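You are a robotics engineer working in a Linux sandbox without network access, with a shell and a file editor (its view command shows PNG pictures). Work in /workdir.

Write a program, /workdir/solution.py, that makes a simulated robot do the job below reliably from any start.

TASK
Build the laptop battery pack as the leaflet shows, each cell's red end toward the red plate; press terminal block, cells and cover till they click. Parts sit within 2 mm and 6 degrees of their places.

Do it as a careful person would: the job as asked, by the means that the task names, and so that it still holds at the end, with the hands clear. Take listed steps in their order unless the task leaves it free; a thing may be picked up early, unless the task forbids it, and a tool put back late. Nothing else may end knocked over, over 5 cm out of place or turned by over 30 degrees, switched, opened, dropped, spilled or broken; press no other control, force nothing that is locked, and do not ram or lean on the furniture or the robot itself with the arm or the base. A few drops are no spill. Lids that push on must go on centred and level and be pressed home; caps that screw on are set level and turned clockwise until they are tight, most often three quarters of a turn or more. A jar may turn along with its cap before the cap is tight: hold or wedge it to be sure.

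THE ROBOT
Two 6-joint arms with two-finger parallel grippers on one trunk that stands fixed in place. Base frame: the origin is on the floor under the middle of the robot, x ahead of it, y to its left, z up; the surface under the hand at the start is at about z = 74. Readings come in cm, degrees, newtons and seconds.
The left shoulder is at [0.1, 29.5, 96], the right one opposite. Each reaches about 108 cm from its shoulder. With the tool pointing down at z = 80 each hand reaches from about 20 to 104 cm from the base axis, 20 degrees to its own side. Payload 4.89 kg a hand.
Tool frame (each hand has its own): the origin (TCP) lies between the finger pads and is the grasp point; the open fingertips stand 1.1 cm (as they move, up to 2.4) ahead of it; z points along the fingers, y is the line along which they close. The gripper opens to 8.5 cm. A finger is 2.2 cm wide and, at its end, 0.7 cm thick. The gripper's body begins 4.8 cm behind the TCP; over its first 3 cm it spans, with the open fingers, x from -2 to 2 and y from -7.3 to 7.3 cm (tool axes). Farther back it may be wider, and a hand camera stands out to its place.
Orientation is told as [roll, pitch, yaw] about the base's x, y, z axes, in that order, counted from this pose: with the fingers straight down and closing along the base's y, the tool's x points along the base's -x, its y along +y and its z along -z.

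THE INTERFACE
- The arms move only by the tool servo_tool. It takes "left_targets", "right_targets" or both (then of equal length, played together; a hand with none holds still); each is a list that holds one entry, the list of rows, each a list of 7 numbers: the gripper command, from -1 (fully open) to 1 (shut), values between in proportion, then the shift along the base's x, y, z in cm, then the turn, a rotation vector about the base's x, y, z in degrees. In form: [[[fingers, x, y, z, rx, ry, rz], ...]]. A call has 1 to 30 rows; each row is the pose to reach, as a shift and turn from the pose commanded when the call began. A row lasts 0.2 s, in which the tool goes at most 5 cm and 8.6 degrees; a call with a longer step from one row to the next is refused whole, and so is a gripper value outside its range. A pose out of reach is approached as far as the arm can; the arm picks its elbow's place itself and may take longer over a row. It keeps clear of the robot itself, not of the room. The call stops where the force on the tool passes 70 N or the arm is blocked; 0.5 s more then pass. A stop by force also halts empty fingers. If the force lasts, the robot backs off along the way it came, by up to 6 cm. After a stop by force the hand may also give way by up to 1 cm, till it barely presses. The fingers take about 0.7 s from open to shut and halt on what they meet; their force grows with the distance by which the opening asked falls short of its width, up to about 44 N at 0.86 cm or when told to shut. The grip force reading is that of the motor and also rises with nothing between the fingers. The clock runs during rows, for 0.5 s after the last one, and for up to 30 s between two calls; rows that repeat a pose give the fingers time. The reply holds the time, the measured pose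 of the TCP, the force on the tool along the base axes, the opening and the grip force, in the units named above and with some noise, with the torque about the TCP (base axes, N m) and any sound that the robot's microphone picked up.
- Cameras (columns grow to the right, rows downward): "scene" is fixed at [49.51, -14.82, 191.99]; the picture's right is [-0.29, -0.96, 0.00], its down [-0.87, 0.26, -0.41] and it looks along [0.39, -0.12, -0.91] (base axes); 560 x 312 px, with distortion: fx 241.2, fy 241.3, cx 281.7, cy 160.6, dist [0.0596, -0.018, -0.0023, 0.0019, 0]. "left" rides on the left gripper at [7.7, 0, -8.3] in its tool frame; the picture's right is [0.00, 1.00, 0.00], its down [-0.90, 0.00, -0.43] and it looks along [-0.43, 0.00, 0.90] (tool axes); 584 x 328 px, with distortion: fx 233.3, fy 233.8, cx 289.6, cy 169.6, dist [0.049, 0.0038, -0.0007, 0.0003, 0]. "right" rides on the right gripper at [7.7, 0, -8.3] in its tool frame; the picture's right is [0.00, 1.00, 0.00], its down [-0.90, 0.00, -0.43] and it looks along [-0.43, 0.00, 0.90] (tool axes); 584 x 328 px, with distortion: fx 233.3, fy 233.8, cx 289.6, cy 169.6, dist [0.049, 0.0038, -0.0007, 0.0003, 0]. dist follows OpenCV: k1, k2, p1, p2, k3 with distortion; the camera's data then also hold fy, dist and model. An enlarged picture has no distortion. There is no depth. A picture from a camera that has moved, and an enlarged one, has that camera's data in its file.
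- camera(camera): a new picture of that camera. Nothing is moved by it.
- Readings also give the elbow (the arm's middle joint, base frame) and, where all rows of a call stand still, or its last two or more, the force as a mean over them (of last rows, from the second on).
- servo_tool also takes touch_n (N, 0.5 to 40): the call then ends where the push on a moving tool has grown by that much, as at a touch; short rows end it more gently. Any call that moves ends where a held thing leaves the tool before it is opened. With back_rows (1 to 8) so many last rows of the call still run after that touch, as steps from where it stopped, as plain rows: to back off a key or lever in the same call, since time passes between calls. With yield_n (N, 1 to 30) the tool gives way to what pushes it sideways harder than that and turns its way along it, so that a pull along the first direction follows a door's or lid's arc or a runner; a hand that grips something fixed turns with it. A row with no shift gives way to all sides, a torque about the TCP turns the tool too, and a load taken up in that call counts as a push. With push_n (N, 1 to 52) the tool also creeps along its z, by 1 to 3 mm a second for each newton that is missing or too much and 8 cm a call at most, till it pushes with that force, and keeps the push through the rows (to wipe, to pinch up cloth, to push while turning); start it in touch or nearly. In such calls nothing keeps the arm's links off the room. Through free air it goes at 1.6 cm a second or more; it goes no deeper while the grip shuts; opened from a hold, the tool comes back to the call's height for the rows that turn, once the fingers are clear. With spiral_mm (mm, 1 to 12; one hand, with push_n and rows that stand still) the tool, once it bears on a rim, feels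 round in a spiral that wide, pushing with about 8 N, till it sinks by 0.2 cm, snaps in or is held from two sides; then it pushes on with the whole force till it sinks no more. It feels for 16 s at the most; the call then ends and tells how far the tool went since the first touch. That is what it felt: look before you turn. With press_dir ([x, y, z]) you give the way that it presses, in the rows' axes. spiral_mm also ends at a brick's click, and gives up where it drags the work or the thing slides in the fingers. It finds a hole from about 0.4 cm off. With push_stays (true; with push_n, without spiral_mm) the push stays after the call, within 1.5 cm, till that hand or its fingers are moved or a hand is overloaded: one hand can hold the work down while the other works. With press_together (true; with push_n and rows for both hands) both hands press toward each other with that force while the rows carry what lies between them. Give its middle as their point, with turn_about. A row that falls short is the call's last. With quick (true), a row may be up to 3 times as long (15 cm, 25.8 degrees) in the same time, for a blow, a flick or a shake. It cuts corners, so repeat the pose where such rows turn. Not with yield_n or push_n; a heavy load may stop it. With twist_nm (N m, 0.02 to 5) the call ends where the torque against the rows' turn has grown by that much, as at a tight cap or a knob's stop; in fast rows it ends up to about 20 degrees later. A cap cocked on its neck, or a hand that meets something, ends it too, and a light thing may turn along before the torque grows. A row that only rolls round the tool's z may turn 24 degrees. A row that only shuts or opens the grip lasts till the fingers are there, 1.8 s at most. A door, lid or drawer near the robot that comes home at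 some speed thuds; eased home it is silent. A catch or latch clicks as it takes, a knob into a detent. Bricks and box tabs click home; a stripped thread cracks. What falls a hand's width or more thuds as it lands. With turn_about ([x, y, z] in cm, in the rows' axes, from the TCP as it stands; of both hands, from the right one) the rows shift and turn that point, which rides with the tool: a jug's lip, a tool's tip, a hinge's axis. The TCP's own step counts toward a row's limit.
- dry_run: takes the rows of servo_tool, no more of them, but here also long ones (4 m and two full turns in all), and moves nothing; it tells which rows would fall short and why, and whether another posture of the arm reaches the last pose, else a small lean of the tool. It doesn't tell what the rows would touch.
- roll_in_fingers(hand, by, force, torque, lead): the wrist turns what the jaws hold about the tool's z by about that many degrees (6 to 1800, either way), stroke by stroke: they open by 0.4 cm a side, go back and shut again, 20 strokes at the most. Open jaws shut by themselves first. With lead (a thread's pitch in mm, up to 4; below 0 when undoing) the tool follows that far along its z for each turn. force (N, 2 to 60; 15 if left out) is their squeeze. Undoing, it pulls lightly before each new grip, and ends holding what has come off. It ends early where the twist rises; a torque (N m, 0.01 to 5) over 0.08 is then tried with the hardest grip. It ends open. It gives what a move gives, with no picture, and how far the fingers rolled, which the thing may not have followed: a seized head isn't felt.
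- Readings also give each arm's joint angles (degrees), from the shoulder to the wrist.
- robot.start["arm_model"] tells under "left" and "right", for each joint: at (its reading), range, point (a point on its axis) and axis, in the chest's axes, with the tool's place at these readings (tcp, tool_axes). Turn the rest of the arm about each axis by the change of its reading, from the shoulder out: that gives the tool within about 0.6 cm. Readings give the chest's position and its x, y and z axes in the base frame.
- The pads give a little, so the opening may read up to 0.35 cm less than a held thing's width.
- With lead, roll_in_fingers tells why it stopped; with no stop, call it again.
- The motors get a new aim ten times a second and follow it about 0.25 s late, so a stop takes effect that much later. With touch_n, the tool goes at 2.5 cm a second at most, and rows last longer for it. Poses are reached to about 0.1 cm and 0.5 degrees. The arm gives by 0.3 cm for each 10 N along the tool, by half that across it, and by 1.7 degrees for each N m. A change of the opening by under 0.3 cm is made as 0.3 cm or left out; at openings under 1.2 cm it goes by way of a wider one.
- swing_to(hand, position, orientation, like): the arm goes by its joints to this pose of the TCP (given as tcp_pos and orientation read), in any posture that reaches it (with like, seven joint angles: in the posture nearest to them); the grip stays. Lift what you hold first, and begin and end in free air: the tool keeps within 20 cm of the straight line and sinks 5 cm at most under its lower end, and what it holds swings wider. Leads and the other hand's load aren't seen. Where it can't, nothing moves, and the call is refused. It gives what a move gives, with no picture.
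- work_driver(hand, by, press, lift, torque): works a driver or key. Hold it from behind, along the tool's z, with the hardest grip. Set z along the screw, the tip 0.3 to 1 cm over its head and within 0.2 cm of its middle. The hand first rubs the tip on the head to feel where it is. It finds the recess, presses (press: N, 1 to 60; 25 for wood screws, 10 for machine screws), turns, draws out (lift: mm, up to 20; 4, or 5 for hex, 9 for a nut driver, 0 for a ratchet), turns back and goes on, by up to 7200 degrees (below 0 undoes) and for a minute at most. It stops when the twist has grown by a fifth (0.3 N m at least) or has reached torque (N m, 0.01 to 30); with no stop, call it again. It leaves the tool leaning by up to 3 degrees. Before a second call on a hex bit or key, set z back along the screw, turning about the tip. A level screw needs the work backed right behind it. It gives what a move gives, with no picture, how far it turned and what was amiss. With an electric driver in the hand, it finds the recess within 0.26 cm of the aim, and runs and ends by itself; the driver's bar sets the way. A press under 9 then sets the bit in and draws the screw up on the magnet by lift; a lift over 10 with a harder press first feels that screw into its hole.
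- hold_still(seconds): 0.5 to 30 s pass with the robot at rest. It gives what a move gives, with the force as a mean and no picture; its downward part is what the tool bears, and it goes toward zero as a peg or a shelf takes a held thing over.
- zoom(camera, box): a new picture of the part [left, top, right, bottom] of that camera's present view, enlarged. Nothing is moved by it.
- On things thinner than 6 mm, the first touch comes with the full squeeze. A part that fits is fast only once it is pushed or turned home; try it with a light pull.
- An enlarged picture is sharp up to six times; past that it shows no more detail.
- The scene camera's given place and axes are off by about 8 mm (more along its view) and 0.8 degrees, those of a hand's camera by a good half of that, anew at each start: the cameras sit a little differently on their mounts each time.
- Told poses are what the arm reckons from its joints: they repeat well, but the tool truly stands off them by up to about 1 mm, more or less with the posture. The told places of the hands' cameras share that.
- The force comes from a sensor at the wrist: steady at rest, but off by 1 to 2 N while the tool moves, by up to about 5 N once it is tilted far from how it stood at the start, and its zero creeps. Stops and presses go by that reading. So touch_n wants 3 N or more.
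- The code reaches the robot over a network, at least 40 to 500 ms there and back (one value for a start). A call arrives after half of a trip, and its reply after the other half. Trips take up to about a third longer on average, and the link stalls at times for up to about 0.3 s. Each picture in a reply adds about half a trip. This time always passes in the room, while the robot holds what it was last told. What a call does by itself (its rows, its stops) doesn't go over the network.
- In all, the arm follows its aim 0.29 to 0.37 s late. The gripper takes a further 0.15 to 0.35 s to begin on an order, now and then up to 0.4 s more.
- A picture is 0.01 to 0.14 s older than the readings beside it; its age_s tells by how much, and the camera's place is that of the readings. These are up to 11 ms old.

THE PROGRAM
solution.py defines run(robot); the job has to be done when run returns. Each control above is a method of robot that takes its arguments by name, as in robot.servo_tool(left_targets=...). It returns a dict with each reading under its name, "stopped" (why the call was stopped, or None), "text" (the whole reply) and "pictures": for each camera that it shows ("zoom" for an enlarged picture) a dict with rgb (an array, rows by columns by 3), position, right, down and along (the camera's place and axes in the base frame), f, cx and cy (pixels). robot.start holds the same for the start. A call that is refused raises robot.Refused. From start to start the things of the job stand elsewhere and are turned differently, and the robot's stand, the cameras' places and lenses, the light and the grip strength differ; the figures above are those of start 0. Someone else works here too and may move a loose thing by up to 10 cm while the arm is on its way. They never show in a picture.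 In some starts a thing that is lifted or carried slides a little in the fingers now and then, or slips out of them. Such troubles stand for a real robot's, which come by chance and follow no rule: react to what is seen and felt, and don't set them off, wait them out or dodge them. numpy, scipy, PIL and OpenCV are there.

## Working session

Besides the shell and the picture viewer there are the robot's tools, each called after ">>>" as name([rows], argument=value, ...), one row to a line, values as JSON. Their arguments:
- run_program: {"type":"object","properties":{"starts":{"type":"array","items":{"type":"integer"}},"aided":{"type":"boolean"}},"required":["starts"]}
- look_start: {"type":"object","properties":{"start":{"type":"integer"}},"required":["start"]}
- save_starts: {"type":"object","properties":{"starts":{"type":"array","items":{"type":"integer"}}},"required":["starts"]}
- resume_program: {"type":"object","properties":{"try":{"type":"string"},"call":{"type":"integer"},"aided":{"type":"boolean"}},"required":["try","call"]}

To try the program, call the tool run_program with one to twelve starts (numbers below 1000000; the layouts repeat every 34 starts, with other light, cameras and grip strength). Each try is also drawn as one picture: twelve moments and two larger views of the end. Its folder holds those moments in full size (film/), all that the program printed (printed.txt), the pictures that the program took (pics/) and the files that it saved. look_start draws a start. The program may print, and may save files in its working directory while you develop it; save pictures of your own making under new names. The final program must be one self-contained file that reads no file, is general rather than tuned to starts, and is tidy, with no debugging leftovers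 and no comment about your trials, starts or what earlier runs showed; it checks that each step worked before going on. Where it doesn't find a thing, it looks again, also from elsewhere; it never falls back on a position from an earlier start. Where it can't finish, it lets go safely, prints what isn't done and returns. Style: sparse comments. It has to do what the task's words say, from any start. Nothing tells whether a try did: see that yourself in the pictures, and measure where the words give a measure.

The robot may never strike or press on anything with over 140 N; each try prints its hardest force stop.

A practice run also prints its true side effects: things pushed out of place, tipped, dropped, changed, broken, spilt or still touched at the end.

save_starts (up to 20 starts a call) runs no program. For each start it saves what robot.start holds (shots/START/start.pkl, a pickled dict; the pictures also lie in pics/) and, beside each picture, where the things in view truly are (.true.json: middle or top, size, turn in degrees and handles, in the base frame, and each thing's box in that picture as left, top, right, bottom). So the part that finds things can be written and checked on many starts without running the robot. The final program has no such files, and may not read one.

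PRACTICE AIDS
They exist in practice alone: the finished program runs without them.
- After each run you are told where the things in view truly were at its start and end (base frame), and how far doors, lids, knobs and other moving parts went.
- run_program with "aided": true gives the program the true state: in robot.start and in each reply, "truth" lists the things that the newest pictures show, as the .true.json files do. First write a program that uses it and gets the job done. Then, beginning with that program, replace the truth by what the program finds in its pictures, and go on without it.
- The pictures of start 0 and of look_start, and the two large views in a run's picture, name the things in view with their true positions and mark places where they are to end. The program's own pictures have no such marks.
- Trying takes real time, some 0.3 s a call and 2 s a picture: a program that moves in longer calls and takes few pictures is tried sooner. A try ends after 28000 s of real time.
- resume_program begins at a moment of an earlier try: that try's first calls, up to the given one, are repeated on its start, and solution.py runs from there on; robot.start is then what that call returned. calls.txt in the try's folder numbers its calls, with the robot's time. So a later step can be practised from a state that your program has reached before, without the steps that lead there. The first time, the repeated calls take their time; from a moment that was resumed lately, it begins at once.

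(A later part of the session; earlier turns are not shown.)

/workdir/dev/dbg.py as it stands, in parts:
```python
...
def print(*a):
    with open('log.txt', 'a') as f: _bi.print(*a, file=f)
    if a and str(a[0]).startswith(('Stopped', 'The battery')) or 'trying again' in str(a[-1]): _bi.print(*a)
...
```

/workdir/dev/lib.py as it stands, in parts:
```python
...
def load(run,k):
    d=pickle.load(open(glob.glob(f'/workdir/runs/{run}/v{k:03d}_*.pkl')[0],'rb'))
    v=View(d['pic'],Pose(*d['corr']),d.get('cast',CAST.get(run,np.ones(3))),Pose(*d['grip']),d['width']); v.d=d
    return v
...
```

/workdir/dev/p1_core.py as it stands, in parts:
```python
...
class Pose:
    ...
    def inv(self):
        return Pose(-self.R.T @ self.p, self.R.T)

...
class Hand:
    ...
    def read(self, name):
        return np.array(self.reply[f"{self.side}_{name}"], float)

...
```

```bash
cd /workdir && sed -n '331,$p' dev/p3_work.py; cat dev/dbg.py; cat dev/lib.py; cat dev/build.sh
```

```text
                    return held
            hand.set_opening(hold.opening)
        self.bad_grips.append(grip)
        raise Missed(f"the {part.name} was not gripped")

    def crowding(self, half_x, half_y):
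        """For each point of the bench, how much stands within these distances of it."""
        return cv2.blur(self.clutter, (int(2 * half_x * MAP_SCALE) | 1, int(2 * half_y * MAP_SCALE) | 1))

    def route(self, part, start, end):
        """Where to turn and where to come in from, so that a part that slips is likely to fall on bare mat."""
        places = (self.shell.inv() @ self.points)[..., :2]
        turns = places[::4, ::4].reshape(-1, 2)
        turns = turns[(np.clip(turns, *TURNING_ROOM) == turns).all(1)]
        start_xy, end_xy = ((self.shell.inv() @ pose.p)[:2] for pose in (start, end))
        passing, turning = (self.crowding(k * part.half[0] + 1, k * part.half[0] + 1) for k in (0.5, 0.85))

        def look_up(values, xy):
            column, row = np.moveaxis(np.round((xy - places[0, 0]) * MAP_SCALE).astype(int), -1, 0)
            return values[np.clip(row, 0, values.shape[0] - 1), np.clip(column, 0, values.shape[1] - 1)]

        def leg(a, b):
            along = a + (b - a) * np.linspace(0, 1, 25)[:, None, None]
            return (look_up(passing, along).mean(0) + 0.12) * np.linalg.norm(b - a, axis=-1) / 3.0

        rows, options = abs(wrap(end.yaw - start.yaw)) / 8 + 1, []
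        for lane in (-5.5, 6.5):
            beside = np.array([end_xy[0], lane])
            cost = leg(start_xy, turns) + rows * look_up(turning, turns) + leg(turns, beside) + leg(beside[None], end_xy)
            options.append((cost.min(), turns[cost.argmin()], beside))
        return [self.shell @ (*xy, 0) for xy in min(options, key=lambda option: option[0])[1:]]

    def carry(self, part, held, goal, into_shell=False):
        """Takes the held part, just clear of everything, to above the goal."""
        start, end = (p.raised(max(self.bench_z + CARRY_HEIGHT - lowest(part, p), 0)) for p in (self.hand.commanded @ held, goal))
        stops = [(self.inward(start).p, start), (self.inward(end).p, end)]
        if into_shell:
            turn, beside = (end.p, end.p) if part is COVER else self.route(part, start, end)
            stops = [(turn, start), (turn, end), (beside, end)]
        way = [start, *(Pose((*place[:2], max(start.p[2], end.p[2])), pose.R) for place, pose in stops), end]
        self.go(*(p @ held.inv() for p in way), step=3.0)
        return end

    def let_go(self, width):
        self.hand.set_opening(max(1.4, width + 0.45))
        self.lift(4.0)

    def free_spot(self, half_x, half_y, effort):
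        """The point that has bare mat this far around it at the least effort, and the whole effort there."""
        x, y = np.moveaxis(self.shell.inv() @ self.points, -1, 0)[:2]
        effort = (effort + 64 * half_x * half_y * self.crowding(half_x, half_y)
                  + 3 * np.maximum(np.abs(x - 3) - 24, 0) + 3 * np.maximum(np.abs(y + 3) - 11, 0))
        return self.points[np.unravel_index(effort.argmin(), effort.shape)], effort.min()

    def set_aside(self, part, held, hold):
        """Puts the held part down on bare mat, where it can be taken properly."""
        hand = self.hand
        now = hand.commanded @ held
        distance = np.linalg.norm((self.points - now.p)[..., :2], axis=2)
        far = np.maximum(np.linalg.norm((self.points - hand.shoulder)[..., :2], axis=2) - 80, 0)
        effort, ways = 0.1 * distance + 20 * (distance < 3) + far, []
        for _ in range(6):
            place, bother = self.free_spot(part.half[0] + 1.8, part.half[1] + 2.6, effort)
            effort = effort + 100 * (np.linalg.norm(self.points - place, axis=2) < 7)
            for turn in range(0, 360, 30):
                way = at(*place, self.shell.yaw + turn) @ hold.face.inv()
                way = way.raised(self.bench_z - lowest(part, way))
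                if part is BLOCK or abs(way.R[:, 0] @ self.shell.R[:, 1]) < 0.3:
                    ways.append((bother + 200 * (not hand.reaches(way.raised(4) @ held.inv()))
                                 + 3 * self.sticks_out(way @ held.inv()) + 0.02 * np.linalg.norm(now.turn_to(way)), way))
        goal = min(ways, key=lambda option: option[0])[1]
        self.carry(part, held, goal)
        self.go(goal.raised(1.0) @ held.inv(), step=1.5)
        hand.touch(goal.raised(-0.6) @ held.inv())
        self.let_go(hold.width + 0.5)
        self.leads[part].insert(0, (1.0, goal))

    def stand_on_edge(self, part, held, hold):
        """The left hand takes the end of a part that lay flat and rolls it a quarter turn; the right takes it anew."""
        hand, helper, thickness = self.hand, self.helper, 2 * part.half[1]
        far = sum(np.maximum(np.linalg.norm((self.points - h.shoulder)[..., :2], axis=2) - reach, 0)
                  for h, reach in ((hand, 78), (helper, 90)))
        place, _ = self.free_spot(3.5, 3.5, 10 * far + 0.1 * np.linalg.norm(self.points - hand.pose.p, axis=2))
        heading = np.degrees(np.arctan2(*(helper.shoulder - place)[1::-1]))
        self.carry(part, held, at(*place[:2], self.bench_z + 6, heading, -35) @ hold.face.inv())
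        end = at(part.half[0] - min(0.45 * part.half[0], 2.0) + tip_depth(thickness), pitch=90)
        side = min((90, -90), key=lambda turn: (hand.pose @ held @ hold.face @ end @ at(yaw=turn) @ (-1, 0, 0))[0])
        end = end @ at(yaw=side)
        try:
            helper.aim_fingers(1.7)
            back = hand.pose @ held @ hold.face @ end @ at(z=4)
            self.go(back @ at(z=10), back, hand=helper)
            now = hand.pose @ in_hand(part, held, hand.look(hand.pose @ held @ part.box(1.0))) @ hold.face
            if helper.touch(now @ end, 6.0, 0.5) or not helper.grasp(thickness):
                raise Missed(f"the {part.name} was not handed over")
            self.let_go(hold.width + 0.3)
            self.go(helper.commanded @ at(yaw=side), hand=helper)
            hold = Hold(at(-0.3, 0, part.half[2] - 0.7 + tip_depth(thickness)), at(), thickness, 1.4, "fit")
            hand.aim_fingers(hold.opening)
            self.go(now @ hold.grip @ at(z=2.0))
            if hand.touch(now @ hold.grip, 6.0, 0.5) or not hand.grasp(thickness):
                raise Missed(f"the {part.name} was not handed back")
            held = hold.centred(hand.pose.inv() @ now)
            self.load = (part, held, hold)
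        finally:
            helper.set_opening(1.7)
            helper.move(helper.commanded @ at(z=14), PARKED)
        return held, hold

    def lower(self, part, grip):
        """Lowers the held part into its seat; whether it went in."""
        hand = self.hand
        depth = 0.0
        if part is CELL:
            depth = max(self.shell.p[2] + 1.85 - (grip @ finger_corners(2 * CELL_RADIUS))[:, 2].min(), 0)
        allowed = depth + {CELL: 0.2, COVER: 0.55}.get(part, 0.3)
        hand.follow_reading()
        self.go(grip.raised(hand.aim[2] - grip.p[2]), grip.raised(2.1 if part is CELL else 1.4), step=1.5)
        free = hand.read("ft_torque")
        for _ in range(4):
            hand.touch(grip.raised(depth if part is CELL else -0.3))
            if hand.pose.p[2] - grip.p[2] < allowed:
                return True
            if part is not CELL:
                hand.play([hand.aim] * 3, push_n=9.0, spiral_mm=3.0)
                return hand.pose.p[2] - grip.p[2] < allowed
            hand.press(6.0)
            lever = np.cross(UP, hand.read("ft_torque") - free) @ self.shell.R[:, 0]
            grip = Pose(grip.p - 0.08 * np.sign(lever) * self.shell.R[:, 0], grip.R)
            self.go(grip.raised(2.1), step=0.5)
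        return False

    def insert(self, part, seat, held, hold):
        hand = self.hand
        seat = min(alike(part, seat), key=lambda s: abs((self.shell @ s @ held.inv()).yaw))
        hover = self.carry(part, held, self.shell @ seat, into_shell=True)
        for _ in range(3):
            view = hand.look(np.r_[hand.pose @ held @ part.box(0.6), self.shell @ seat @ corners(3, 3)])
            held, self.shell = in_hand(part, held, view), follow_marks(view, self.shell)
            if self.lower(part, self.shell @ seat @ held.inv()):
                if part is COVER:
                    hand.press(25.0)
                self.let_go(hold.width)
                return
            self.go(hover @ held.inv(), step=1.0)
        raise Missed(f"the {part.name} did not go in")

    def press(self, part, seat, along, force):
        """Presses on a seated part with shut fingers; gives how far it then stands above its seat."""
        hand = self.hand
        top = (self.shell @ seat @ (along, 0, part.half[2])) + (0, 0, tip_depth(0))
        tips = min((at(*top, self.shell.yaw + turn) for turn in (0, 180)), key=lambda p: abs(wrap(p.yaw - hand.pose.yaw)))
        hand.aim_fingers(0)
        self.travel(tips.raised(2.0))
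        hand.touch(tips.raised(-0.5), 4.0, 0.4)
        if hand.pose.p[2] - tips.p[2] > 0.3:
            hand.press(10.0)
        if -0.3 < hand.pose.p[2] - tips.p[2] < 0.55:
            hand.press(force)
        height = hand.pose.p[2] - tips.p[2]
        self.lift(3.0)
        return height

    def press_home(self, part, seat, clicks):
        for along, force in ((0, 26.0), (0, 38.0)):
            height = self.press(part, seat, along, force)
            if abs(height) > 0.3:
                raise Missed(f"the {part.name} does not lie in its seat")
            if self.hand.clicks > clicks:
                break
        if part is COVER:
            for along in (-10, 10):
                self.press(part, seat, along, 26.0)

    def sits(self, part, seat):
        """Whether a picture shows the part in its seat."""
        hand, goal = self.hand, self.shell @ seat
        yaw = min((goal.yaw + turn for turn in ((90, 270) if part is BLOCK else (0, 180))), key=lambda a: abs(wrap(a - hand.pose.yaw)))
        grip = at(*goal.p[:2], self.shell.p[2] + (18 if part is COVER else 9), yaw)
        if part not in CLICKING:
            grip = grip @ at(0, 5 if (grip.inv() @ self.shell.p)[1] > 0 else -5, 0)
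        hand.aim_fingers(8.5 if part in CLICKING else 1.4)
        self.travel(grip)
        view = hand.look(np.r_[goal @ part.box(1.0), goal @ corners(4, 4)])
        self.shell = follow_marks(view, self.shell)
        goal = self.shell @ seat
        pose, share = track(part, goal, [view], (0.1, 0.1, 0.03, 1, 0.3, 1), (0.25, 0.12))
        self.checked = (goal.inv() @ pose, share)
        return share > 0.45 and pose.near(goal, 0.3, 8)

    def unload(self):
        """Frees the hand: on bare mat if it can, else on whatever is below."""
        hand = self.hand
        try:
            if hand.holding:
                self.set_aside(*self.load)
        except (Dropped, Missed):
            if hand.holding:
                hand.empty_below = None
                hand.touch(hand.commanded.raised(self.bench_z + 2 - hand.pose.p[2]))
                self.let_go(hand.opening)
        hand.move(hand.commanded.raised(4.0), step=1.5)

    def attempt(self, part, seat, clicks):
        """One go at a step; False where the part was only set aside for a better hold."""
        found = self.find(part, seat)
        self.landed = [step for step in self.landed if step != (part, seat)]
        if found:
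            pose, hold = found
            held = self.take(part, pose, hold)
            if hold.use == "aside":
                self.set_aside(part, held, hold)
                return False
            if hold.use == "stand":
                held, hold = self.stand_on_edge(part, held, hold)
            self.insert(part, seat, held, hold)
        if part in CLICKING:
            self.press_home(part, seat, clicks)
        if not self.sits(part, seat):
            raise Missed(f"the {part.name} is not in its seat")
        return True

    def fit(self, part, seat):
        clicks, self.bad_grips = self.hand.clicks, []
        for _ in range(14):
            try:
                if self.attempt(part, seat, clicks):
                    return
            except (Dropped, Missed) as trouble:
                print(str(trouble) or f"the {part.name} slipped out of the fingers", "- trying again")
                self.unload()
                self.leads = None
        raise Failed(f"the {part.name} could not be fitted")

    def build(self):
        hand = self.hand
        self.helper.move(PARKED)
        hand.move(at(*hand.aim[:2], 112))
        self.shell = calibrate(hand)
        for step in STEPS:
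            self.fit(*step)
            self.done.append(step)

    def withdraw(self):
        self.unload()
        self.hand.aim_fingers(8.5)
        self.hand.move(self.hand.within_reach(self.hand.commanded.raised(12.0)))


def run(robot):
    builder = Builder(robot)
    try:
        builder.build()
        print("The battery pack is built.")
    except (Failed, robot.Refused) as trouble:
        print(f"Stopped: {trouble}. Not fitted:", ", ".join(step[0].name for step in STEPS if step not in builder.done))
    builder.withdraw()


# ---- debugging hooks (dev builds only)
import pickle as _pk, sys as _sys, time as _time
np.set_printoptions(precision=2, suppress=True, linewidth=160)
Pose.__repr__ = lambda s: "(%.2f %.2f %.2f | %.1f %.1f %.1f)" % (*s.p, *Rotation.from_matrix(s.R).as_euler('xyz',degrees=True))
import builtins as _bi
def print(*a):
    with open('log.txt', 'a') as f: _bi.print(*a, file=f)
    if a and str(a[0]).startswith(('Stopped', 'The battery')) or 'trying again' in str(a[-1]): _bi.print(*a)
_n = [0]; EXTRA = {}; B = []; TR = [[]]
_NM = {RED: ('red plus plate', 90), BLUE: ('blue minus plate', 90), LINK: ('yellow link plate', 90), BOARD: ('protection board', 0), BLOCK: ('white terminal block', 90), CELL: ('lithium cell', 0), COVER: ('battery pack cover', 0)}
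def _truth(part, pose):
    c = [t for t in TR[0] if t['name'] == _NM[part][0]]
    if not c: return ''
    t = min(c, key=lambda t: np.linalg.norm(t['centre'] - pose.p))
    return 'true-est %s yaw %.1f tilt %s' % (pose.R.T @ (t['centre'] - pose.p), (wrap(t['yaw'] + _NM[part][1] - pose.yaw) + 90) % 180 - 90 if part not in CLICKING else wrap(t['yaw'] + _NM[part][1] - pose.yaw), t.get('tilt'))
def _t(): return '[%.0f v%d]' % (B[0].hand.reply['time'], _n[0])
_zoom = Hand.zoom
def _z(self, box):
    v = _zoom(self, box)
    f = _sys._getframe(1); names = []
    while f and len(names) < 5:
        names.append(f.f_code.co_name); f = f.f_back
    _n[0] += 1
    v.n = _n[0]
    pic = self.reply["pictures"]["zoom"]
    tag = [n for n in names if n not in ("look", "<listcomp>")][0]
    TR[0] = self.reply.get("truth") or []
    if B and B[0].shell is not None: EXTRA['shell'] = (B[0].shell.p, B[0].shell.R); EXTRA['done'] = len(B[0].done)
    _pk.dump(dict(pic=pic, corr=(self.correction.p, self.correction.R), grip=(v.grip.p, v.grip.R), width=self.opening, cast=self.cast,
                  truth=self.reply.get("truth"), names=names, t=self.reply["time"], extra=dict(EXTRA)), open("v%03d_%s.pkl" % (_n[0], tag), "wb"))
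    return v
Hand.zoom = _z
_note = Hand.note
def _nt(self, reply):
    _note(self, reply)
    s = reply.get("stopped")
    keys = tuple(f"{side}_{k}" for side in ("left", "right") for k in ("tcp_pos", "orientation", "wrist_force", "ft_torque", "width", "grasp_force", "joint", "elbow")) + ("left joints", "right joints", "left_mean", "right_mean")
    extra = [l for l in reply["text"].split("\n") if l and not l.startswith(keys + ("chest", "time", "truth")) and not (s and s[:30] in l) and "picture" not in l[:60] and "so far" not in l and "times; it has" not in l]
    if (s and "as much as was asked" not in s) or extra: print("      !", "[%.0f]" % self.reply["time"], (s or "")[:130], [e[:260] for e in extra])
Hand.note = _nt
def _wrap(cls, name, after, before=None):
    old = getattr(cls, name) if cls else globals()[name]
    def new(*a, **k):
        try:
            if before: before(*a, **k)
        except Exception as e: print('dbg error', name, repr(e))
        r = old(*a, **k)
        try:
            if after: after(r, *a, **k)
        except Exception as e: print('dbg error', name, repr(e))
        return r
    setattr(cls, name, new) if cls else globals().__setitem__(name, new)
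_wrap(Builder, '__init__', lambda r, s, robot: B.append(s))
_wrap(None, 'calibrate', lambda r, h: print('shell', r, 'corr', h.correction, 'cast', h.cast, [(np.round(r.inv() @ t['centre'], 2), t['yaw']) for t in TR[0] if 'shell' in t['name']]))
_wrap(Builder, 'fit', None, lambda s, part, seat: print(_t(), '=====', len(s.done), part.name))
_wrap(Builder, 'survey', lambda r, s, *a: print(_t(), 'survey', ' '.join('%s:%s' % (p.name[:4], ','.join('%.2f' % l[0] for l in s.leads[p][:len(s.wanted(p)) + 1])) for p in PARTS)))
def _rb(part, views, rough, z): EXTRA['part'] = part.name; EXTRA['rough'] = (rough.p, rough.R)
_wrap(None, 'recognise', lambda r, part, views, rough, z: print(_t(), ' rec%d' % len(views), B[0].shell.inv() @ r[0], '%.2f' % r[1], _truth(part, r[0])), _rb)
def _tb(s, part, pose, hold): print(_t(), ' hold', hold.grip, 'open %.2f' % hold.opening, hold.use, 'yaw %.0f' % (pose @ hold.grip).yaw)
def _ta(r, s, part, pose, hold): print(_t(), ' taken', '%.2f' % s.hand.opening); EXTRA['held'] = (r.p, r.R); EXTRA['part'] = part.name
_wrap(Builder, 'take', _ta, _tb)
_wrap(None, 'in_hand', lambda r, part, held, view: print(_t(), ' inhand', held.inv() @ r, _truth(part, view.grip @ r)))
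_wrap(None, 'follow_marks', lambda r, view, shell: r.near(shell, .1, .3) or print('      marks %d' % len(read_marks(view, shell)), shell.inv() @ r, [np.round(r.inv() @ t['centre'], 2) for t in TR[0] if 'shell' in t['name']]))
_wrap(Builder, 'lower', lambda r, s, part, grip: print(_t(), ' lower', r, grip.inv() @ s.hand.pose, s.hand.read('wrist_force')))
_wrap(Hand, 'press', lambda r, s, force: print('      press %.0f z %.2f' % (force, s.pose.p[2] - (B[0].shell.p[2] if B[0].shell else 74.63)), s.read('wrist_force'), s.read('ft_torque')))
_wrap(Builder, 'press', lambda r, s, *a: print(_t(), ' pressed %.2f' % r))
_wrap(Builder, 'sits', lambda r, s, part, seat: print(_t(), ' sits', r, s.checked[0], '%.2f' % s.checked[1], _truth(part, s.shell @ seat)))
_wrap(Builder, 'set_aside', lambda r, s, part, *a: print(_t(), ' aside', s.shell.inv() @ s.leads[part][0][1]))
_wrap(Builder, 'route', lambda r, s, part, start, end: print('      route', *[np.round((s.shell.inv() @ p)[:2]) for p in (start.p, *r, end.p)]))
_wrap(Hand, 'grasp', lambda r, s, *a: s.side == 'left' and print(_t(), ' left grasp', r, s.opening, s.read('wrist_force'), s.pose, s.commanded, s.read('joint angles')))
_wrap(Builder, 'stand_on_edge', lambda r, s, part, *a: print(_t(), ' stood', r[0], s.hand.opening))
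import sys,glob,pickle,os
import numpy as np,cv2
from PIL import Image
for f in ('p1_core','p2_see','p3_work'):
    if os.path.exists(f'/workdir/dev/{f}.py'): exec(open(f'/workdir/dev/{f}.py').read())
np.set_printoptions(precision=2, suppress=True, linewidth=160)
Pose.__repr__ = lambda s: "(%.2f %.2f %.2f | %.1f %.1f %.1f)" % (*s.p, *Rotation.from_matrix(s.R).as_euler('xyz',degrees=True))
CAST={k:np.array(v)/(1.01,1,1.02) for k,v in {'008_start12':(1.06,1,.96),'008_start0':(.98,1,1.02),'008_start3':(1.05,1,.92),'008_start16':(1.09,1,.95),'006_start5':(1.04,1,.94)}.items()}
def load(run,k):
    d=pickle.load(open(glob.glob(f'/workdir/runs/{run}/v{k:03d}_*.pkl')[0],'rb'))
    v=View(d['pic'],Pose(*d['corr']),d.get('cast',CAST.get(run,np.ones(3))),Pose(*d['grip']),d['width']); v.d=d
    return v
def mont(ims,cols,sc=1,out='/tmp/m.png'):
    ims=[cv2.resize(np.clip(i,0,255).astype(np.uint8),None,fx=sc,fy=sc,interpolation=cv2.INTER_AREA) for i in ims]
    ims=[np.dstack([i]*3) if i.ndim==2 else i for i in ims]
    h=max(i.shape[0] for i in ims);w=max(i.shape[1] for i in ims)
    ims=[np.pad(i,((0,h-i.shape[0]),(0,w-i.shape[1]),(0,0))) for i in ims]
    while len(ims)%cols: ims.append(ims[0]*0)
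    Image.fromarray(np.vstack([np.hstack(ims[i:i+cols]) for i in range(0,len(ims),cols)])).save(out)
def draw(v,part,pose,reach=0.12,im=None):
    im=np.ascontiguousarray(np.clip(v.rgb,0,255).astype(np.uint8)) if im is None else im
    pts,n,c=find_edges(v,part,pose,reach)
    miss=np.abs(((pose@pts-v.camera.p)*n).sum(1))
    for p,ci,m in zip(v.project(pose@pts),c,miss):
        cv2.circle(im,(int(p[0]*8),int(p[1]*8)),10,(255,0,255) if ci==0 else (0,0,255) if m>.06 else (255,255,255) if ci<1 else (0,255,255),-1,cv2.LINE_AA,3)
    return im
NAMES={'red plus plate':(RED,90),'blue minus plate':(BLUE,90),'yellow link plate':(LINK,90),'protection board':(BOARD,0),'white terminal block':(BLOCK,90),'lithium cell':(CELL,0),'battery pack cover':(COVER,0)}
def truths(T,name):
    return [at(*t['centre'],t['yaw']+NAMES[name][1]) for t in T if t['name']==name]
#!/bin/sh
cd /workdir
if [ "$1" = final ]; then cat dev/p1_core.py dev/p2_see.py dev/p3_work.py > solution.py
else cat dev/p1_core.py dev/p2_see.py dev/p3_work.py dev/dbg.py $1 > solution.py; fi
python3 -c "import solution" && python3 -m pyflakes solution.py 2>/dev/null; wc -l solution.py
```

```bash
cd /workdir && awk '/===== 6 /{p=1} p' runs/015_start4/log.txt | cut -c1-170 | sed -n 1,135p; ls runs/015_start4 | head -5; ls runs/015_start4/*.png
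```

```text
[264 v43] ===== 6 cell
[268 v44]  rec1 (31.83 -5.48 0.23 | 0.0 0.6 61.8) 0.94 true-est [-0.06 -0.08 -0.03] yaw 0.3 tilt 0
[270 v45]  rec2 (31.85 -5.47 0.21 | -0.0 0.2 62.2) 0.92 true-est [-0.08 -0.07 -0.02] yaw -0.1 tilt 0
[270 v45]  hold (0.00 -0.00 2.14 | 0.0 0.0 0.0) open 3.22 fit yaw -28
[277 v45]  taken 1.85
      route [32. -5.] [-3. -7.] [-7. -6.] [-7.  1.]
[283 v46]  inhand (-0.01 0.06 -0.01 | 0.0 -0.0 0.1) true-est [-0.03 -0.01 -0.  ] yaw -0.2 tilt 2
[286 v46]  lower True (-0.05 -0.02 1.17 | 0.1 -0.3 -0.2) [ 0.2 -0.1 -0.1]
      ! [295]  ['heard: snap']
      press 26 z 4.08 [-4.5 -1.3 25.6] [-0.1   0.18 -0.01]
[296 v46]  pressed -0.14
[298 v47]  sits True (-0.02 0.02 -0.02 | 0.0 0.3 -0.9) 0.70 true-est [ 0.01 -0.07 -0.02] yaw -0.9 tilt 9
[298 v47] ===== 7 cell
[300 v48]  rec1 (25.04 6.77 0.27 | 0.0 0.9 13.1) 0.94 true-est [ 0.04 -0.09 -0.07] yaw 0.0 tilt 0
[302 v49]  rec2 (25.04 6.76 0.28 | 0.0 0.7 12.8) 0.92 true-est [ 0.04 -0.09 -0.08] yaw 0.4 tilt 0
[302 v49]  hold (0.00 0.00 2.14 | 0.0 0.0 0.0) open 3.22 fit yaw -77
[309 v49]  taken 1.81
      route [25.  7.] [26.  5.] [-0.  6.] [-0.  1.]
[313 v50]  inhand (-0.01 0.03 -0.01 | -0.0 -0.0 0.0) true-est [ 0.07 -0.04 -0.07] yaw -0.0 tilt 2
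[316 v50]  lower True (-0.03 0.01 1.08 | 0.1 -0.2 0.2) [-0.1 -0.2  0. ]
      ! [326]  ['heard: snap']
      press 26 z 4.07 [-4.5 -0.9 26.1] [-0.03  0.1  -0.02]
[328 v50]  pressed -0.15
[329 v51]  sits True (-0.04 0.03 -0.01 | 0.0 0.2 -0.8) 0.71 true-est [ 0.06 -0.02 -0.02] yaw 0.1 tilt 9
[329 v51] ===== 8 cell
[333 v52]  rec1 (32.26 -14.95 0.26 | -0.0 -0.4 -77.7) 1.00 true-est [ 0.12  0.01 -0.07] yaw -0.2 tilt 0
[335 v53]  rec2 (32.27 -14.95 0.25 | 0.0 -0.3 -77.5) 0.99 true-est [ 0.12  0.   -0.06] yaw -0.3 tilt 0
[335 v53]  hold (-0.00 0.00 2.14 | 0.0 0.0 180.0) open 3.22 fit yaw 12
[342 v53]  taken 1.85
      route [ 32. -15.] [20.  6.] [7. 6.] [7. 1.]
[348 v54]  inhand (0.01 0.06 -0.01 | 0.0 0.1 -0.0) true-est [ 0.05 -0.1  -0.06] yaw 0.2 tilt 1
[351 v54]  lower True (-0.02 -0.04 1.21 | -0.2 0.1 -0.1) [ 0.2  0.  -0.6]
      ! [360]  ['heard: snap']
      press 26 z 4.10 [-4.1  0.1 25.6] [-0.07  0.18  0.03]
[361 v54]  pressed -0.12
[362 v55]  sits True (-0.02 0.01 -0.00 | 0.0 -0.1 0.1) 0.87 true-est [ 0.05 -0.06 -0.02] yaw 0.2 tilt 16
[362 v55] ===== 9 cell
[368 v56]  rec1 (15.79 -12.40 0.48 | 0.0 -0.8 7.4) 0.93 true-est [-0.08  0.05  0.22] yaw -0.2 tilt 0
[370 v57]  rec2 (15.71 -12.31 0.66 | 0.0 -0.1 7.1) 0.90 true-est [-0.02 -0.04  0.03] yaw 0.1 tilt 0
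[370 v57]  hold (-0.00 0.00 2.14 | 0.0 0.0 0.0) open 3.22 fit yaw -83
[377 v57]  taken 1.85
      route [ 16. -12.] [14. -7.] [-7. -6.] [-7. -1.]
      ! [381]  ['heard: thud, thud']
[381 v58]  inhand (0.01 0.08 0.01 | -0.0 -0.0 0.3) true-est [ 0.03 -0.05  0.03] yaw 0.0 tilt 2
[384 v58]  lower True (-0.05 0.01 1.25 | -0.3 -0.2 0.2) [ 0.   0.4 -0.5]
      ! [393]  ['heard: snap']
      press 26 z 4.11 [-4.6 -1.6 25. ] [-0.06  0.17  0.01]
[394 v58]  pressed -0.11
[395 v59]  sits True (0.01 -0.07 -0.00 | -0.0 0.1 0.3) 0.81 true-est [ 0.06 -0.16 -0.02] yaw 0.2 tilt 2
[395 v59] ===== 10 cell
[397 v60]  rec1 (-13.52 -16.05 0.24 | 0.0 -0.5 -153.0) 1.00 true-est [ 0.02  0.11 -0.05] yaw 0.2 tilt 0
[399 v61]  rec2 (-13.51 -16.05 0.24 | 0.0 -0.2 -152.7) 1.00 true-est [ 0.04  0.11 -0.05] yaw -0.1 tilt 0
[399 v61]  hold (0.00 -0.00 2.14 | 0.0 0.0 180.0) open 3.22 fit yaw -63
[406 v61]  taken 1.85
      route [-13. -16.] [ -3. -12.] [ 0. -6.] [ 0. -1.]
[414 v62]  inhand (-0.00 0.06 -0.00 | -0.0 -0.0 -0.5) true-est [ 0.06 -0.12 -0.08] yaw 0.3 tilt 3
[417 v62]  lower True (-0.02 -0.03 1.15 | 0.2 -0.3 0.0) [ 0.   0.2 -0.4]
      ! [426]  ['heard: snap']
      press 26 z 4.09 [-4.2 -0.8 25. ] [-0.08  0.17 -0.05]
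[427 v62]  pressed -0.13
[428 v63]  sits True (-0.01 -0.01 -0.01 | 0.0 -0.2 0.5) 0.91 true-est [ 0.06 -0.04 -0.02] yaw 0.2 tilt 5
[428 v63] ===== 11 cell
[430 v64]  rec1 (6.93 -17.53 0.28 | 0.0 0.0 140.1) -1.00 true-est [15.81 -8.19  0.62] yaw -139.9 tilt 5
[440 v68] survey cove:0.97,0.39 cell:0.69,0.46 plus: minu: link: prot: term:
[447 v69]  rec1 (-1.57 1.30 2.23 | 0.0 -0.9 -178.9) 0.31 true-est [-1.63  0.24 -1.31] yaw 179.1 tilt 9
[449 v70]  rec2 (-1.82 2.27 0.82 | 0.0 -5.0 -165.4) -0.80 true-est [-1.5   1.62  0.21] yaw 165.6 tilt 9
[451 v71]  rec1 (5.26 0.34 1.75 | 0.0 13.0 -152.5) 0.25 true-est [-1.7   0.13 -1.26] yaw 152.7 tilt 16
[453 v72]  rec2 (5.68 -0.05 0.51 | 0.0 9.7 -150.3) -0.86 true-est [-1.8  -0.33  0.09] yaw 150.5 tilt 16
[463 v76] survey cove:0.98,0.39 cell:0.71,0.52 plus: minu: link: prot: term:
[470 v77]  rec1 (-1.56 1.17 2.45 | 0.0 -3.3 -177.3) 0.30 true-est [-1.69  0.16 -1.47] yaw 177.5 tilt 9
[472 v78]  rec2 (-1.88 2.16 0.52 | 0.0 -8.1 -164.0) -0.79 true-est [-1.49  1.56  0.59] yaw 164.2 tilt 9
[474 v79]  rec1 (4.45 0.68 3.01 | 0.0 1.1 -159.8) 0.21 true-est [-2.55  0.49 -2.16] yaw 160.0 tilt 16
[478 v80]  rec1 (-4.82 3.44 1.43 | 0.0 -20.5 -47.9) -0.87 true-est [ 0.19 -3.24 -0.65] yaw 47.1 tilt 9
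[502 v92] survey cove:0.97,0.40 cell:1.43,0.47 plus: minu: link: prot: term:
[510 v93]  rec1 (5.98 0.63 1.81 | 0.0 -3.1 -178.3) 0.76 true-est [-1.13 -0.46 -0.85] yaw 178.5 tilt 16
[512 v94]  rec2 (5.87 1.09 0.92 | 0.0 -0.0 180.0) 0.60 true-est [-1.18 -0.02 -0.02] yaw -179.8 tilt 16
[515 v95]  rec3 (5.85 1.11 0.92 | 0.0 -0.5 -179.7) 0.56 true-est [-1.19 -0.   -0.01] yaw 179.9 tilt 16
[515 v95]  hold (0.00 -0.00 2.14 | 0.0 0.0 0.0) open 3.22 fit yaw 90
the cell was not gripped - trying again
[531 v99] survey cove:0.98,0.39 cell:0.68,0.46 plus: minu: link: prot: term:
[538 v100]  rec1 (-1.61 1.23 2.30 | 0.0 -3.7 -177.0) 0.31 true-est [-1.73  0.32 -1.3 ] yaw 177.2 tilt 9
[540 v101]  rec2 (-1.63 2.19 0.27 | 0.0 -0.0 -164.6) -0.83 true-est [-1.3   1.61  0.63] yaw 164.8 tilt 9
[542 v102]  rec1 (4.13 0.78 3.44 | 0.0 -2.0 -161.1) 0.22 true-est [-2.95  0.63 -2.44] yaw 161.3 tilt 16
[552 v106] survey cove:0.98,0.37 cell:0.70,0.45 plus: minu: link: prot: term:
[560 v107]  rec1 (-1.60 1.28 2.25 | 0.0 -3.5 -177.1) 0.31 true-est [-1.72  0.37 -1.25] yaw 177.3 tilt 9
[562 v108]  rec2 (-1.93 2.12 0.82 | 0.0 -8.8 -163.9) -0.78 true-est [-1.56  1.64  0.31] yaw 164.1 tilt 9
[564 v109]  rec1 (4.13 0.78 3.51 | 0.0 -2.4 -161.4) 0.24 true-est [-2.98  0.61 -2.49] yaw 161.6 tilt 16
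[565 v110]  rec1 (4.79 2.73 0.20 | 0.0 -15.5 -139.1) -0.80 true-est [-0.44  2.7   0.84] yaw 139.3 tilt 16
[587 v122] survey cove:0.97,0.40 cell:1.43,0.45 plus: minu: link: prot: term:
[596 v123]  rec1 (6.01 0.60 1.85 | 0.0 -2.6 -178.6) 0.76 true-est [-1.1  -0.49 -0.91] yaw 178.8 tilt 16
[598 v124]  rec2 (5.89 1.09 0.91 | 0.0 -0.0 180.0) 0.61 true-est [-1.16 -0.02 -0.01] yaw -179.8 tilt 16
[606 v125]  rec3 (5.38 1.12 0.88 | 0.0 -0.2 -179.8) 0.59 true-est [-1.67  0.01  0.02] yaw -180.0 tilt 16
[606 v125]  hold (-0.00 0.00 2.14 | 0.0 0.0 180.0) open 3.22 fit yaw -90
the cell was not gripped - trying again
[622 v129] survey cove:0.98,0.37 cell:0.69,0.45 plus: minu: link: prot: term:
[630 v130]  rec1 (-1.60 1.25 2.26 | 0.0 -3.8 -177.0) 0.31 true-est [-1.72  0.35 -1.26] yaw 177.2 tilt 9
[632 v131]  rec2 (-1.83 2.55 1.53 | 0.0 1.9 -164.4) -0.81 true-est [-1.37  2.   -0.68] yaw 164.6 tilt 9
[634 v132]  rec1 (4.13 0.76 3.45 | 0.0 -2.0 -161.3) 0.21 true-est [-2.97  0.6  -2.46] yaw 161.5 tilt 16
[644 v136] survey cove:0.98,0.38 cell:0.70,0.45 plus: minu: link: prot: term:
[651 v137]  rec1 (-1.59 1.32 2.12 | 0.0 -1.8 -178.4) 0.33 true-est [-1.66  0.38 -1.17] yaw 178.6 tilt 9
[653 v138]  rec2 (-1.61 2.51 0.84 | 0.0 12.6 -163.0) -0.82 true-est [-1.12  1.93 -0.19] yaw 163.2 tilt 9
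[655 v139]  rec1 (4.59 0.57 2.77 | 0.0 2.6 -158.5) 0.20 true-est [-2.4   0.4  -1.99] yaw 158.7 tilt 16
[658 v140]  rec1 (4.91 2.60 0.39 | 0.0 -4.1 -119.6) -0.83 true-est [0.28 2.6  0.49] yaw 119.8 tilt 16
[680 v152] survey cove:0.97,0.40 cell:1.43,0.53 plus: minu: link: prot: term:
[688 v153]  rec1 (6.01 0.59 1.91 | 0.0 -2.2 -178.8) 0.76 true-est [-1.08 -0.51 -0.98] yaw 179.0 tilt 16
[691 v154]  rec2 (5.88 1.09 0.95 | 0.0 -0.1 -179.7) 0.61 true-est [-1.17 -0.02 -0.05] yaw 179.9 tilt 16
[698 v155]  rec3 (5.37 1.10 0.90 | 0.0 -0.0 -179.8) 0.63 true-est [-1.68 -0.01 -0.  ] yaw -180.0 tilt 16
[698 v155]  hold (0.55 -0.00 2.14 | 0.0 0.0 180.0) open 3.22 fit yaw -90
the cell was not gripped - trying again
[714 v159] survey cove:0.98,0.39 cell:0.71,0.45 plus: minu: link: prot: term:
[722 v160]  rec1 (-1.57 1.35 2.11 | 0.0 -1.5 -178.7) 0.31 true-est [-1.64  0.4  -1.17] yaw 178.9 tilt 9
[724 v161]  rec2 (-1.63 2.23 0.27 | 0.0 -0.2 -164.3) -0.82 true-est [-1.28  1.65  0.63] yaw 164.5 tilt 9
[726 v162]  rec1 (4.13 0.75 3.42 | 0.0 -2.0 -161.3) 0.24 true-est [-2.97  0.59 -2.42] yaw 161.5 tilt 16
[736 v166] survey cove:0.98,0.39 cell:0.72,0.45 plus: minu: link: prot: term:
[744 v167]  rec1 (-1.57 1.38 2.06 | 0.0 1.1 179.6) 0.33 true-est [-1.6   0.38 -1.19] yaw -179.4 tilt 9
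[746 v168]  rec2 (-1.63 2.24 0.26 | 0.0 -0.0 -164.4) -0.81 true-est [-1.28  1.66  0.64] yaw 164.6 tilt 9
[747 v169]  rec1 (4.01 0.81 3.65 | 0.0 -3.1 -161.5) 0.21 true-est [-3.12  0.68 -2.59] yaw 161.7 tilt 16
[750 v170]  rec1 (4.06 2.46 1.88 | 0.0 -19.2 -125.1) -0.83 true-est [-0.91  3.22 -0.73] yaw 125.3 tilt 16
[772 v182] survey cove:0.97,0.40 cell:1.42,0.44 plus: minu: link: prot: term:
[780 v183]  rec1 (6.03 0.58 1.85 | 0.0 -2.6 -178.6) 0.78 true-est [-1.07 -0.5  -0.91] yaw 178.8 tilt 16
[783 v184]  rec2 (5.87 1.06 0.92 | 0.0 -0.1 -179.5) 0.51 true-est [-1.18 -0.04 -0.02] yaw 179.7 tilt 16
[790 v185]  rec3 (5.40 1.11 0.87 | 0.0 0.0 -179.8) 0.57 true-est [-1.65 -0.    0.02] yaw -180.0 tilt 16
[790 v185]  hold (-0.55 -0.00 2.14 | 0.0 0.0 180.0) open 3.22 fit yaw -90
the cell was not gripped - trying again
[806 v189] survey cove:0.98,0.38 cell:0.69,0.45 plus: minu: link: prot: term:
[814 v190]  rec1 (-1.59 1.30 2.20 | 0.0 -3.0 -178.0) 0.31 true-est [-1.69  0.37 -1.22] yaw 178.2 tilt 9
[816 v191]  rec2 (-2.75 2.62 2.59 | 0.0 -19.7 -166.6) -0.82 true-est [-2.77  2.24 -0.81] yaw 166.8 tilt 9
[817 v192]  rec1 (4.00 0.80 3.65 | 0.0 -3.3 -161.4) 0.21 true-est [-3.12  0.77 -2.58] yaw 161.6 tilt 16
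[828 v196] survey cove:0.98,0.39 cell:0.80,0.45 plus: minu: link: prot: term:
[835 v197]  rec1 (-1.57 1.21 2.33 | 0.0 -3.8 -177.3) 0.31 true-est [-1.7   0.29 -1.32] yaw 177.5 tilt 9
[837 v198]  rec2 (-1.90 2.07 0.80 | 0.0 -8.7 -164.3) -0.80 true-est [-1.56  1.56  0.34] yaw 164.5 tilt 9
[839 v199]  rec1 (4.62 0.54 2.69 | 0.0 3.6 -158.0) 0.21 true-est [-2.31  0.47 -1.94] yaw 158.2 tilt 16
[840 v200]  rec1 (4.52 2.92 1.20 | 0.0 -1.7 -137.3) -0.83 true-est [-0.57  3.12 -0.28] yaw 137.5 tilt 16
[862 v212] survey cove:0.96,0.40 cell:1.43,0.55 plus: minu: link: prot: term:
[871 v213]  rec1 (6.03 0.56 1.89 | 0.0 -2.1 -178.8) 0.76 true-est [-1.07 -0.43 -0.96] yaw 179.0 tilt 16
calls.txt
film
film.png
log.txt
pics
runs/015_start4/film.png
```

```bash
cd /workdir && cat > /tmp/a.py <<'E'
exec(open('/workdir/dev/lib.py').read())
run='015_start4'
fs=sorted(glob.glob(f'/workdir/runs/{run}/v*.pkl'))
last={}
for f in fs[:70]:
    d=pickle.load(open(f,'rb'))
    T=d['truth'] or []
    sh=d['extra'].get('shell')
    if sh is None: continue
    S=Pose(*sh)
    cs=[tuple(np.round(S.inv()@t['centre'],1))+(round(t['yaw']),) for t in T if t['name']=='lithium cell']
    cs=[c for c in cs if abs(c[1])>3 or abs(c[0])>12]
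    print(os.path.basename(f), '%.0f'%d['t'], [tuple(float(x) for x in c) for c in cs])
E
python3 /tmp/a.py | cut -c1-220 | tail -52
```

```text
v019_sits.pkl 112 [(15.6, -12.4, 0.7, -83.0), (7.0, -17.8, 0.5, 46.0), (-13.6, -16.1, 0.2, 117.0), (31.8, -5.7, 0.2, -28.0), (32.2, -15.1, 0.2, -168.0), (25.1, 6.6, 0.2, -77.0)]
v020_examine.pkl 113 [(15.6, -12.3, 0.7, -83.0), (7.0, -17.8, 0.5, 46.0), (-13.6, -16.1, 0.2, 117.0), (31.8, -5.6, 0.2, -28.0), (32.2, -15.0, 0.2, -168.0), (25.1, 6.7, 0.2, -77.0)]
v021_examine.pkl 116 [(15.6, -12.3, 0.7, -83.0), (7.0, -17.8, 0.5, 46.0), (-13.6, -16.1, 0.2, 117.0), (31.8, -5.6, 0.2, -28.0), (32.2, -15.0, 0.2, -168.0), (25.1, 6.7, 0.2, -77.0)]
v022_approach.pkl 120 [(15.6, -12.3, 0.7, -83.0), (7.0, -17.8, 0.5, 46.0), (-13.6, -16.1, 0.2, 117.0), (31.8, -5.6, 0.2, -28.0), (32.2, -15.0, 0.2, -168.0), (25.1, 6.7, 0.2, -77.0)]
v023_insert.pkl 133 [(15.6, -12.3, 0.7, -83.0), (7.0, -17.8, 0.5, 46.0), (-13.6, -16.1, 0.2, 117.0), (31.8, -5.6, 0.2, -28.0), (32.2, -15.0, 0.2, -168.0), (25.1, 6.7, 0.2, -77.0)]
v024_sits.pkl 141 [(15.6, -12.3, 0.7, -83.0), (7.0, -17.7, 0.5, 46.0), (-13.6, -16.0, 0.2, 117.0), (31.8, -5.6, 0.2, -28.0), (32.2, -15.0, 0.2, -168.0), (25.1, 6.7, 0.2, -77.0)]
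v025_examine.pkl 143 [(15.6, -12.3, 0.7, -83.0), (7.0, -17.8, 0.5, 46.0), (-13.6, -16.1, 0.2, 117.0), (31.8, -5.6, 0.2, -28.0), (32.2, -15.0, 0.2, -168.0), (25.1, 6.7, 0.2, -77.0)]
v026_examine.pkl 146 [(15.6, -12.3, 0.7, -83.0), (7.0, -17.8, 0.5, 46.0), (-13.6, -16.1, 0.2, 117.0), (31.8, -5.6, 0.2, -28.0), (32.2, -15.0, 0.2, -168.0), (25.1, 6.7, 0.2, -77.0)]
v027_approach.pkl 148 [(15.6, -12.3, 0.7, -83.0), (7.0, -17.8, 0.5, 46.0), (-13.6, -16.1, 0.2, 117.0), (31.8, -5.6, 0.2, -28.0), (32.2, -15.0, 0.2, -168.0), (25.1, 6.7, 0.2, -77.0)]
v028_insert.pkl 159 [(15.6, -12.3, 0.7, -83.0), (7.0, -17.8, 0.5, 46.0), (-13.6, -16.1, 0.2, 117.0), (31.8, -5.6, 0.2, -28.0), (32.2, -15.0, 0.2, -168.0), (25.1, 6.7, 0.2, -77.0)]
v029_sits.pkl 167 [(15.6, -12.4, 0.7, -83.0), (7.1, -17.8, 0.5, 46.0), (-13.5, -16.1, 0.2, 117.0), (31.8, -5.7, 0.2, -28.0), (32.3, -15.1, 0.2, -168.0), (25.1, 6.6, 0.2, -77.0)]
v030_examine.pkl 168 [(15.6, -12.3, 0.7, -83.0), (7.0, -17.8, 0.5, 46.0), (-13.6, -16.1, 0.2, 117.0), (31.8, -5.6, 0.2, -28.0), (32.2, -15.0, 0.2, -168.0), (25.1, 6.7, 0.2, -77.0)]
v031_examine.pkl 171 [(15.6, -12.3, 0.7, -83.0), (7.0, -17.8, 0.5, 46.0), (-13.6, -16.1, 0.2, 117.0), (31.8, -5.6, 0.2, -28.0), (32.2, -15.0, 0.2, -168.0), (25.1, 6.7, 0.2, -77.0)]
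v032_approach.pkl 174 [(15.6, -12.3, 0.7, -83.0), (7.0, -17.8, 0.5, 46.0), (-13.6, -16.1, 0.2, 117.0), (31.8, -5.6, 0.2, -28.0), (32.2, -15.0, 0.2, -168.0), (25.1, 6.7, 0.2, -77.0)]
v033_insert.pkl 186 [(15.6, -12.3, 0.7, -83.0), (7.0, -17.8, 0.5, 46.0), (-13.6, -16.1, 0.2, 117.0), (31.8, -5.6, 0.2, -28.0), (32.2, -15.0, 0.2, -168.0), (25.1, 6.7, 0.2, -77.0)]
v034_sits.pkl 194 [(15.6, -12.4, 0.7, -83.0), (7.1, -17.8, 0.5, 46.0), (-13.6, -16.1, 0.2, 117.0), (31.8, -5.6, 0.2, -28.0), (32.2, -15.0, 0.2, -168.0), (25.1, 6.7, 0.2, -77.0)]
v035_examine.pkl 196 [(15.6, -12.4, 0.7, -83.0), (7.0, -17.8, 0.5, 46.0), (-13.6, -16.1, 0.2, 117.0), (31.7, -5.6, 0.2, -28.0), (32.2, -15.0, 0.2, -168.0), (25.0, 6.7, 0.2, -77.0)]
v036_examine.pkl 198 [(15.6, -12.4, 0.7, -83.0), (7.0, -17.8, 0.5, 46.0), (-13.6, -16.1, 0.2, 117.0), (31.7, -5.6, 0.2, -28.0), (32.2, -15.0, 0.2, -168.0), (25.0, 6.7, 0.2, -77.0)]
v037_approach.pkl 201 [(15.6, -12.4, 0.7, -83.0), (7.0, -17.8, 0.5, 46.0), (-13.6, -16.1, 0.2, 117.0), (31.7, -5.6, 0.2, -28.0), (32.2, -15.0, 0.2, -168.0), (25.0, 6.7, 0.2, -77.0)]
v038_insert.pkl 215 [(15.6, -12.4, 0.7, -83.0), (7.0, -17.8, 0.5, 46.0), (-13.6, -16.1, 0.2, 117.0), (31.7, -5.6, 0.2, -28.0), (32.2, -15.0, 0.2, -168.0), (25.0, 6.7, 0.2, -77.0)]
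v039_sits.pkl 229 [(15.6, -12.4, 0.7, -83.0), (7.0, -17.8, 0.5, 46.0), (-13.6, -16.1, 0.2, 117.0), (31.8, -5.6, 0.2, -28.0), (32.2, -15.0, 0.2, -168.0), (25.0, 6.7, 0.2, -77.0)]
v040_examine.pkl 234 [(15.7, -12.3, 0.7, -83.0), (7.1, -17.7, 0.5, 46.0), (-13.5, -16.1, 0.2, 117.0), (31.9, -5.6, 0.2, -28.0), (32.3, -15.0, 0.2, -168.0), (25.1, 6.7, 0.2, -77.0)]
v041_approach.pkl 238 [(15.7, -12.3, 0.7, -83.0), (7.1, -17.7, 0.5, 46.0), (-13.5, -16.1, 0.2, 117.0), (31.9, -5.6, 0.2, -28.0), (32.3, -15.0, 0.2, -168.0), (25.1, 6.7, 0.2, -77.0)]
v042_insert.pkl 250 [(15.7, -12.3, 0.7, -83.0), (7.1, -17.7, 0.5, 46.0), (-13.5, -16.1, 0.2, 117.0), (31.9, -5.6, 0.2, -28.0), (32.3, -15.0, 0.2, -168.0), (25.1, 6.7, 0.2, -77.0)]
v043_sits.pkl 264 [(15.7, -12.3, 0.7, -83.0), (7.1, -17.7, 0.5, 46.0), (-13.5, -16.1, 0.2, 117.0), (31.9, -5.6, 0.2, -28.0), (32.3, -15.0, 0.2, -168.0), (25.1, 6.7, 0.2, -77.0)]
v044_examine.pkl 268 [(15.7, -12.3, 0.7, -83.0), (7.1, -17.7, 0.5, 46.0), (-13.5, -16.1, 0.2, 117.0), (31.9, -5.6, 0.2, -28.0), (32.3, -15.0, 0.2, -168.0), (25.1, 6.7, 0.2, -77.0)]
v045_approach.pkl 270 [(15.7, -12.3, 0.7, -83.0), (7.1, -17.7, 0.5, 46.0), (-13.5, -16.1, 0.2, 117.0), (31.9, -5.6, 0.2, -28.0), (32.3, -15.0, 0.2, -168.0), (25.1, 6.7, 0.2, -77.0)]
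v046_insert.pkl 283 [(15.7, -12.3, 0.7, -83.0), (7.1, -17.7, 0.5, 46.0), (-13.5, -16.1, 0.2, 117.0), (32.3, -15.0, 0.2, -168.0), (25.1, 6.7, 0.2, -77.0)]
v047_sits.pkl 298 [(15.7, -12.3, 0.7, -83.0), (7.1, -17.7, 0.5, 46.0), (-13.5, -16.1, 0.2, 117.0), (32.3, -15.0, 0.2, -168.0), (25.1, 6.7, 0.2, -77.0)]
v048_examine.pkl 300 [(15.6, -12.3, 0.7, -83.0), (7.1, -17.8, 0.5, 46.0), (-13.5, -16.1, 0.2, 117.0), (32.3, -15.0, 0.2, -168.0), (25.1, 6.7, 0.2, -77.0)]
v049_approach.pkl 302 [(15.6, -12.3, 0.7, -83.0), (7.1, -17.8, 0.5, 46.0), (-13.5, -16.1, 0.2, 117.0), (32.3, -15.0, 0.2, -168.0), (25.1, 6.7, 0.2, -77.0)]
v050_insert.pkl 313 [(15.6, -12.3, 0.7, -83.0), (7.1, -17.8, 0.5, 46.0), (-13.5, -16.1, 0.2, 117.0), (32.3, -15.0, 0.2, -168.0)]
v051_sits.pkl 329 [(15.7, -12.3, 0.7, -83.0), (7.1, -17.8, 0.5, 46.0), (-13.5, -16.1, 0.2, 117.0), (32.3, -15.0, 0.2, -168.0)]
v052_examine.pkl 333 [(15.7, -12.4, 0.7, -83.0), (7.1, -17.8, 0.5, 46.0), (-13.5, -16.2, 0.2, 117.0), (32.3, -15.1, 0.2, -168.0)]
v053_approach.pkl 335 [(15.7, -12.4, 0.7, -83.0), (7.1, -17.8, 0.5, 46.0), (-13.5, -16.2, 0.2, 117.0), (32.3, -15.1, 0.2, -168.0)]
v054_insert.pkl 348 [(15.7, -12.4, 0.7, -83.0), (7.1, -17.8, 0.5, 46.0), (-13.5, -16.2, 0.2, 117.0)]
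v055_sits.pkl 362 [(15.7, -12.4, 0.7, -83.0), (7.1, -17.8, 0.5, 46.0), (-13.5, -16.2, 0.2, 117.0)]
v056_examine.pkl 368 [(15.7, -12.4, 0.7, -83.0), (7.1, -17.8, 0.5, 46.0), (-13.5, -16.2, 0.2, 117.0)]
v057_approach.pkl 370 [(15.7, -12.4, 0.7, -83.0), (7.1, -17.8, 0.5, 46.0), (-13.5, -16.2, 0.2, 117.0)]
v058_insert.pkl 381 [(2.9, -23.8, -73.8, 164.0), (-13.5, -16.2, 0.2, 117.0)]
v059_sits.pkl 395 [(2.9, -23.8, -73.8, 164.0), (-13.5, -16.2, 0.2, 117.0)]
v060_examine.pkl 397 [(2.9, -23.8, -73.8, 164.0), (-13.5, -16.2, 0.2, 117.0)]
v061_approach.pkl 399 [(2.9, -23.8, -73.8, 164.0), (-13.5, -16.2, 0.2, 117.0)]
v062_insert.pkl 414 [(2.9, -23.8, -73.8, 164.0)]
v063_sits.pkl 428 [(2.9, -23.8, -73.8, 164.0)]
v064_examine.pkl 430 [(2.9, -23.8, -73.8, 164.0)]
v065_survey.pkl 433 [(2.9, -23.8, -73.8, 164.0)]
v066_survey.pkl 435 [(2.9, -23.8, -73.8, 164.0)]
v067_survey.pkl 438 [(2.9, -23.8, -73.8, 164.0)]
v068_survey.pkl 440 [(2.9, -23.8, -73.8, 164.0)]
v069_examine.pkl 447 [(2.9, -23.8, -73.8, 164.0)]
v070_examine.pkl 449 [(2.9, -23.8, -73.8, 164.0)]
```

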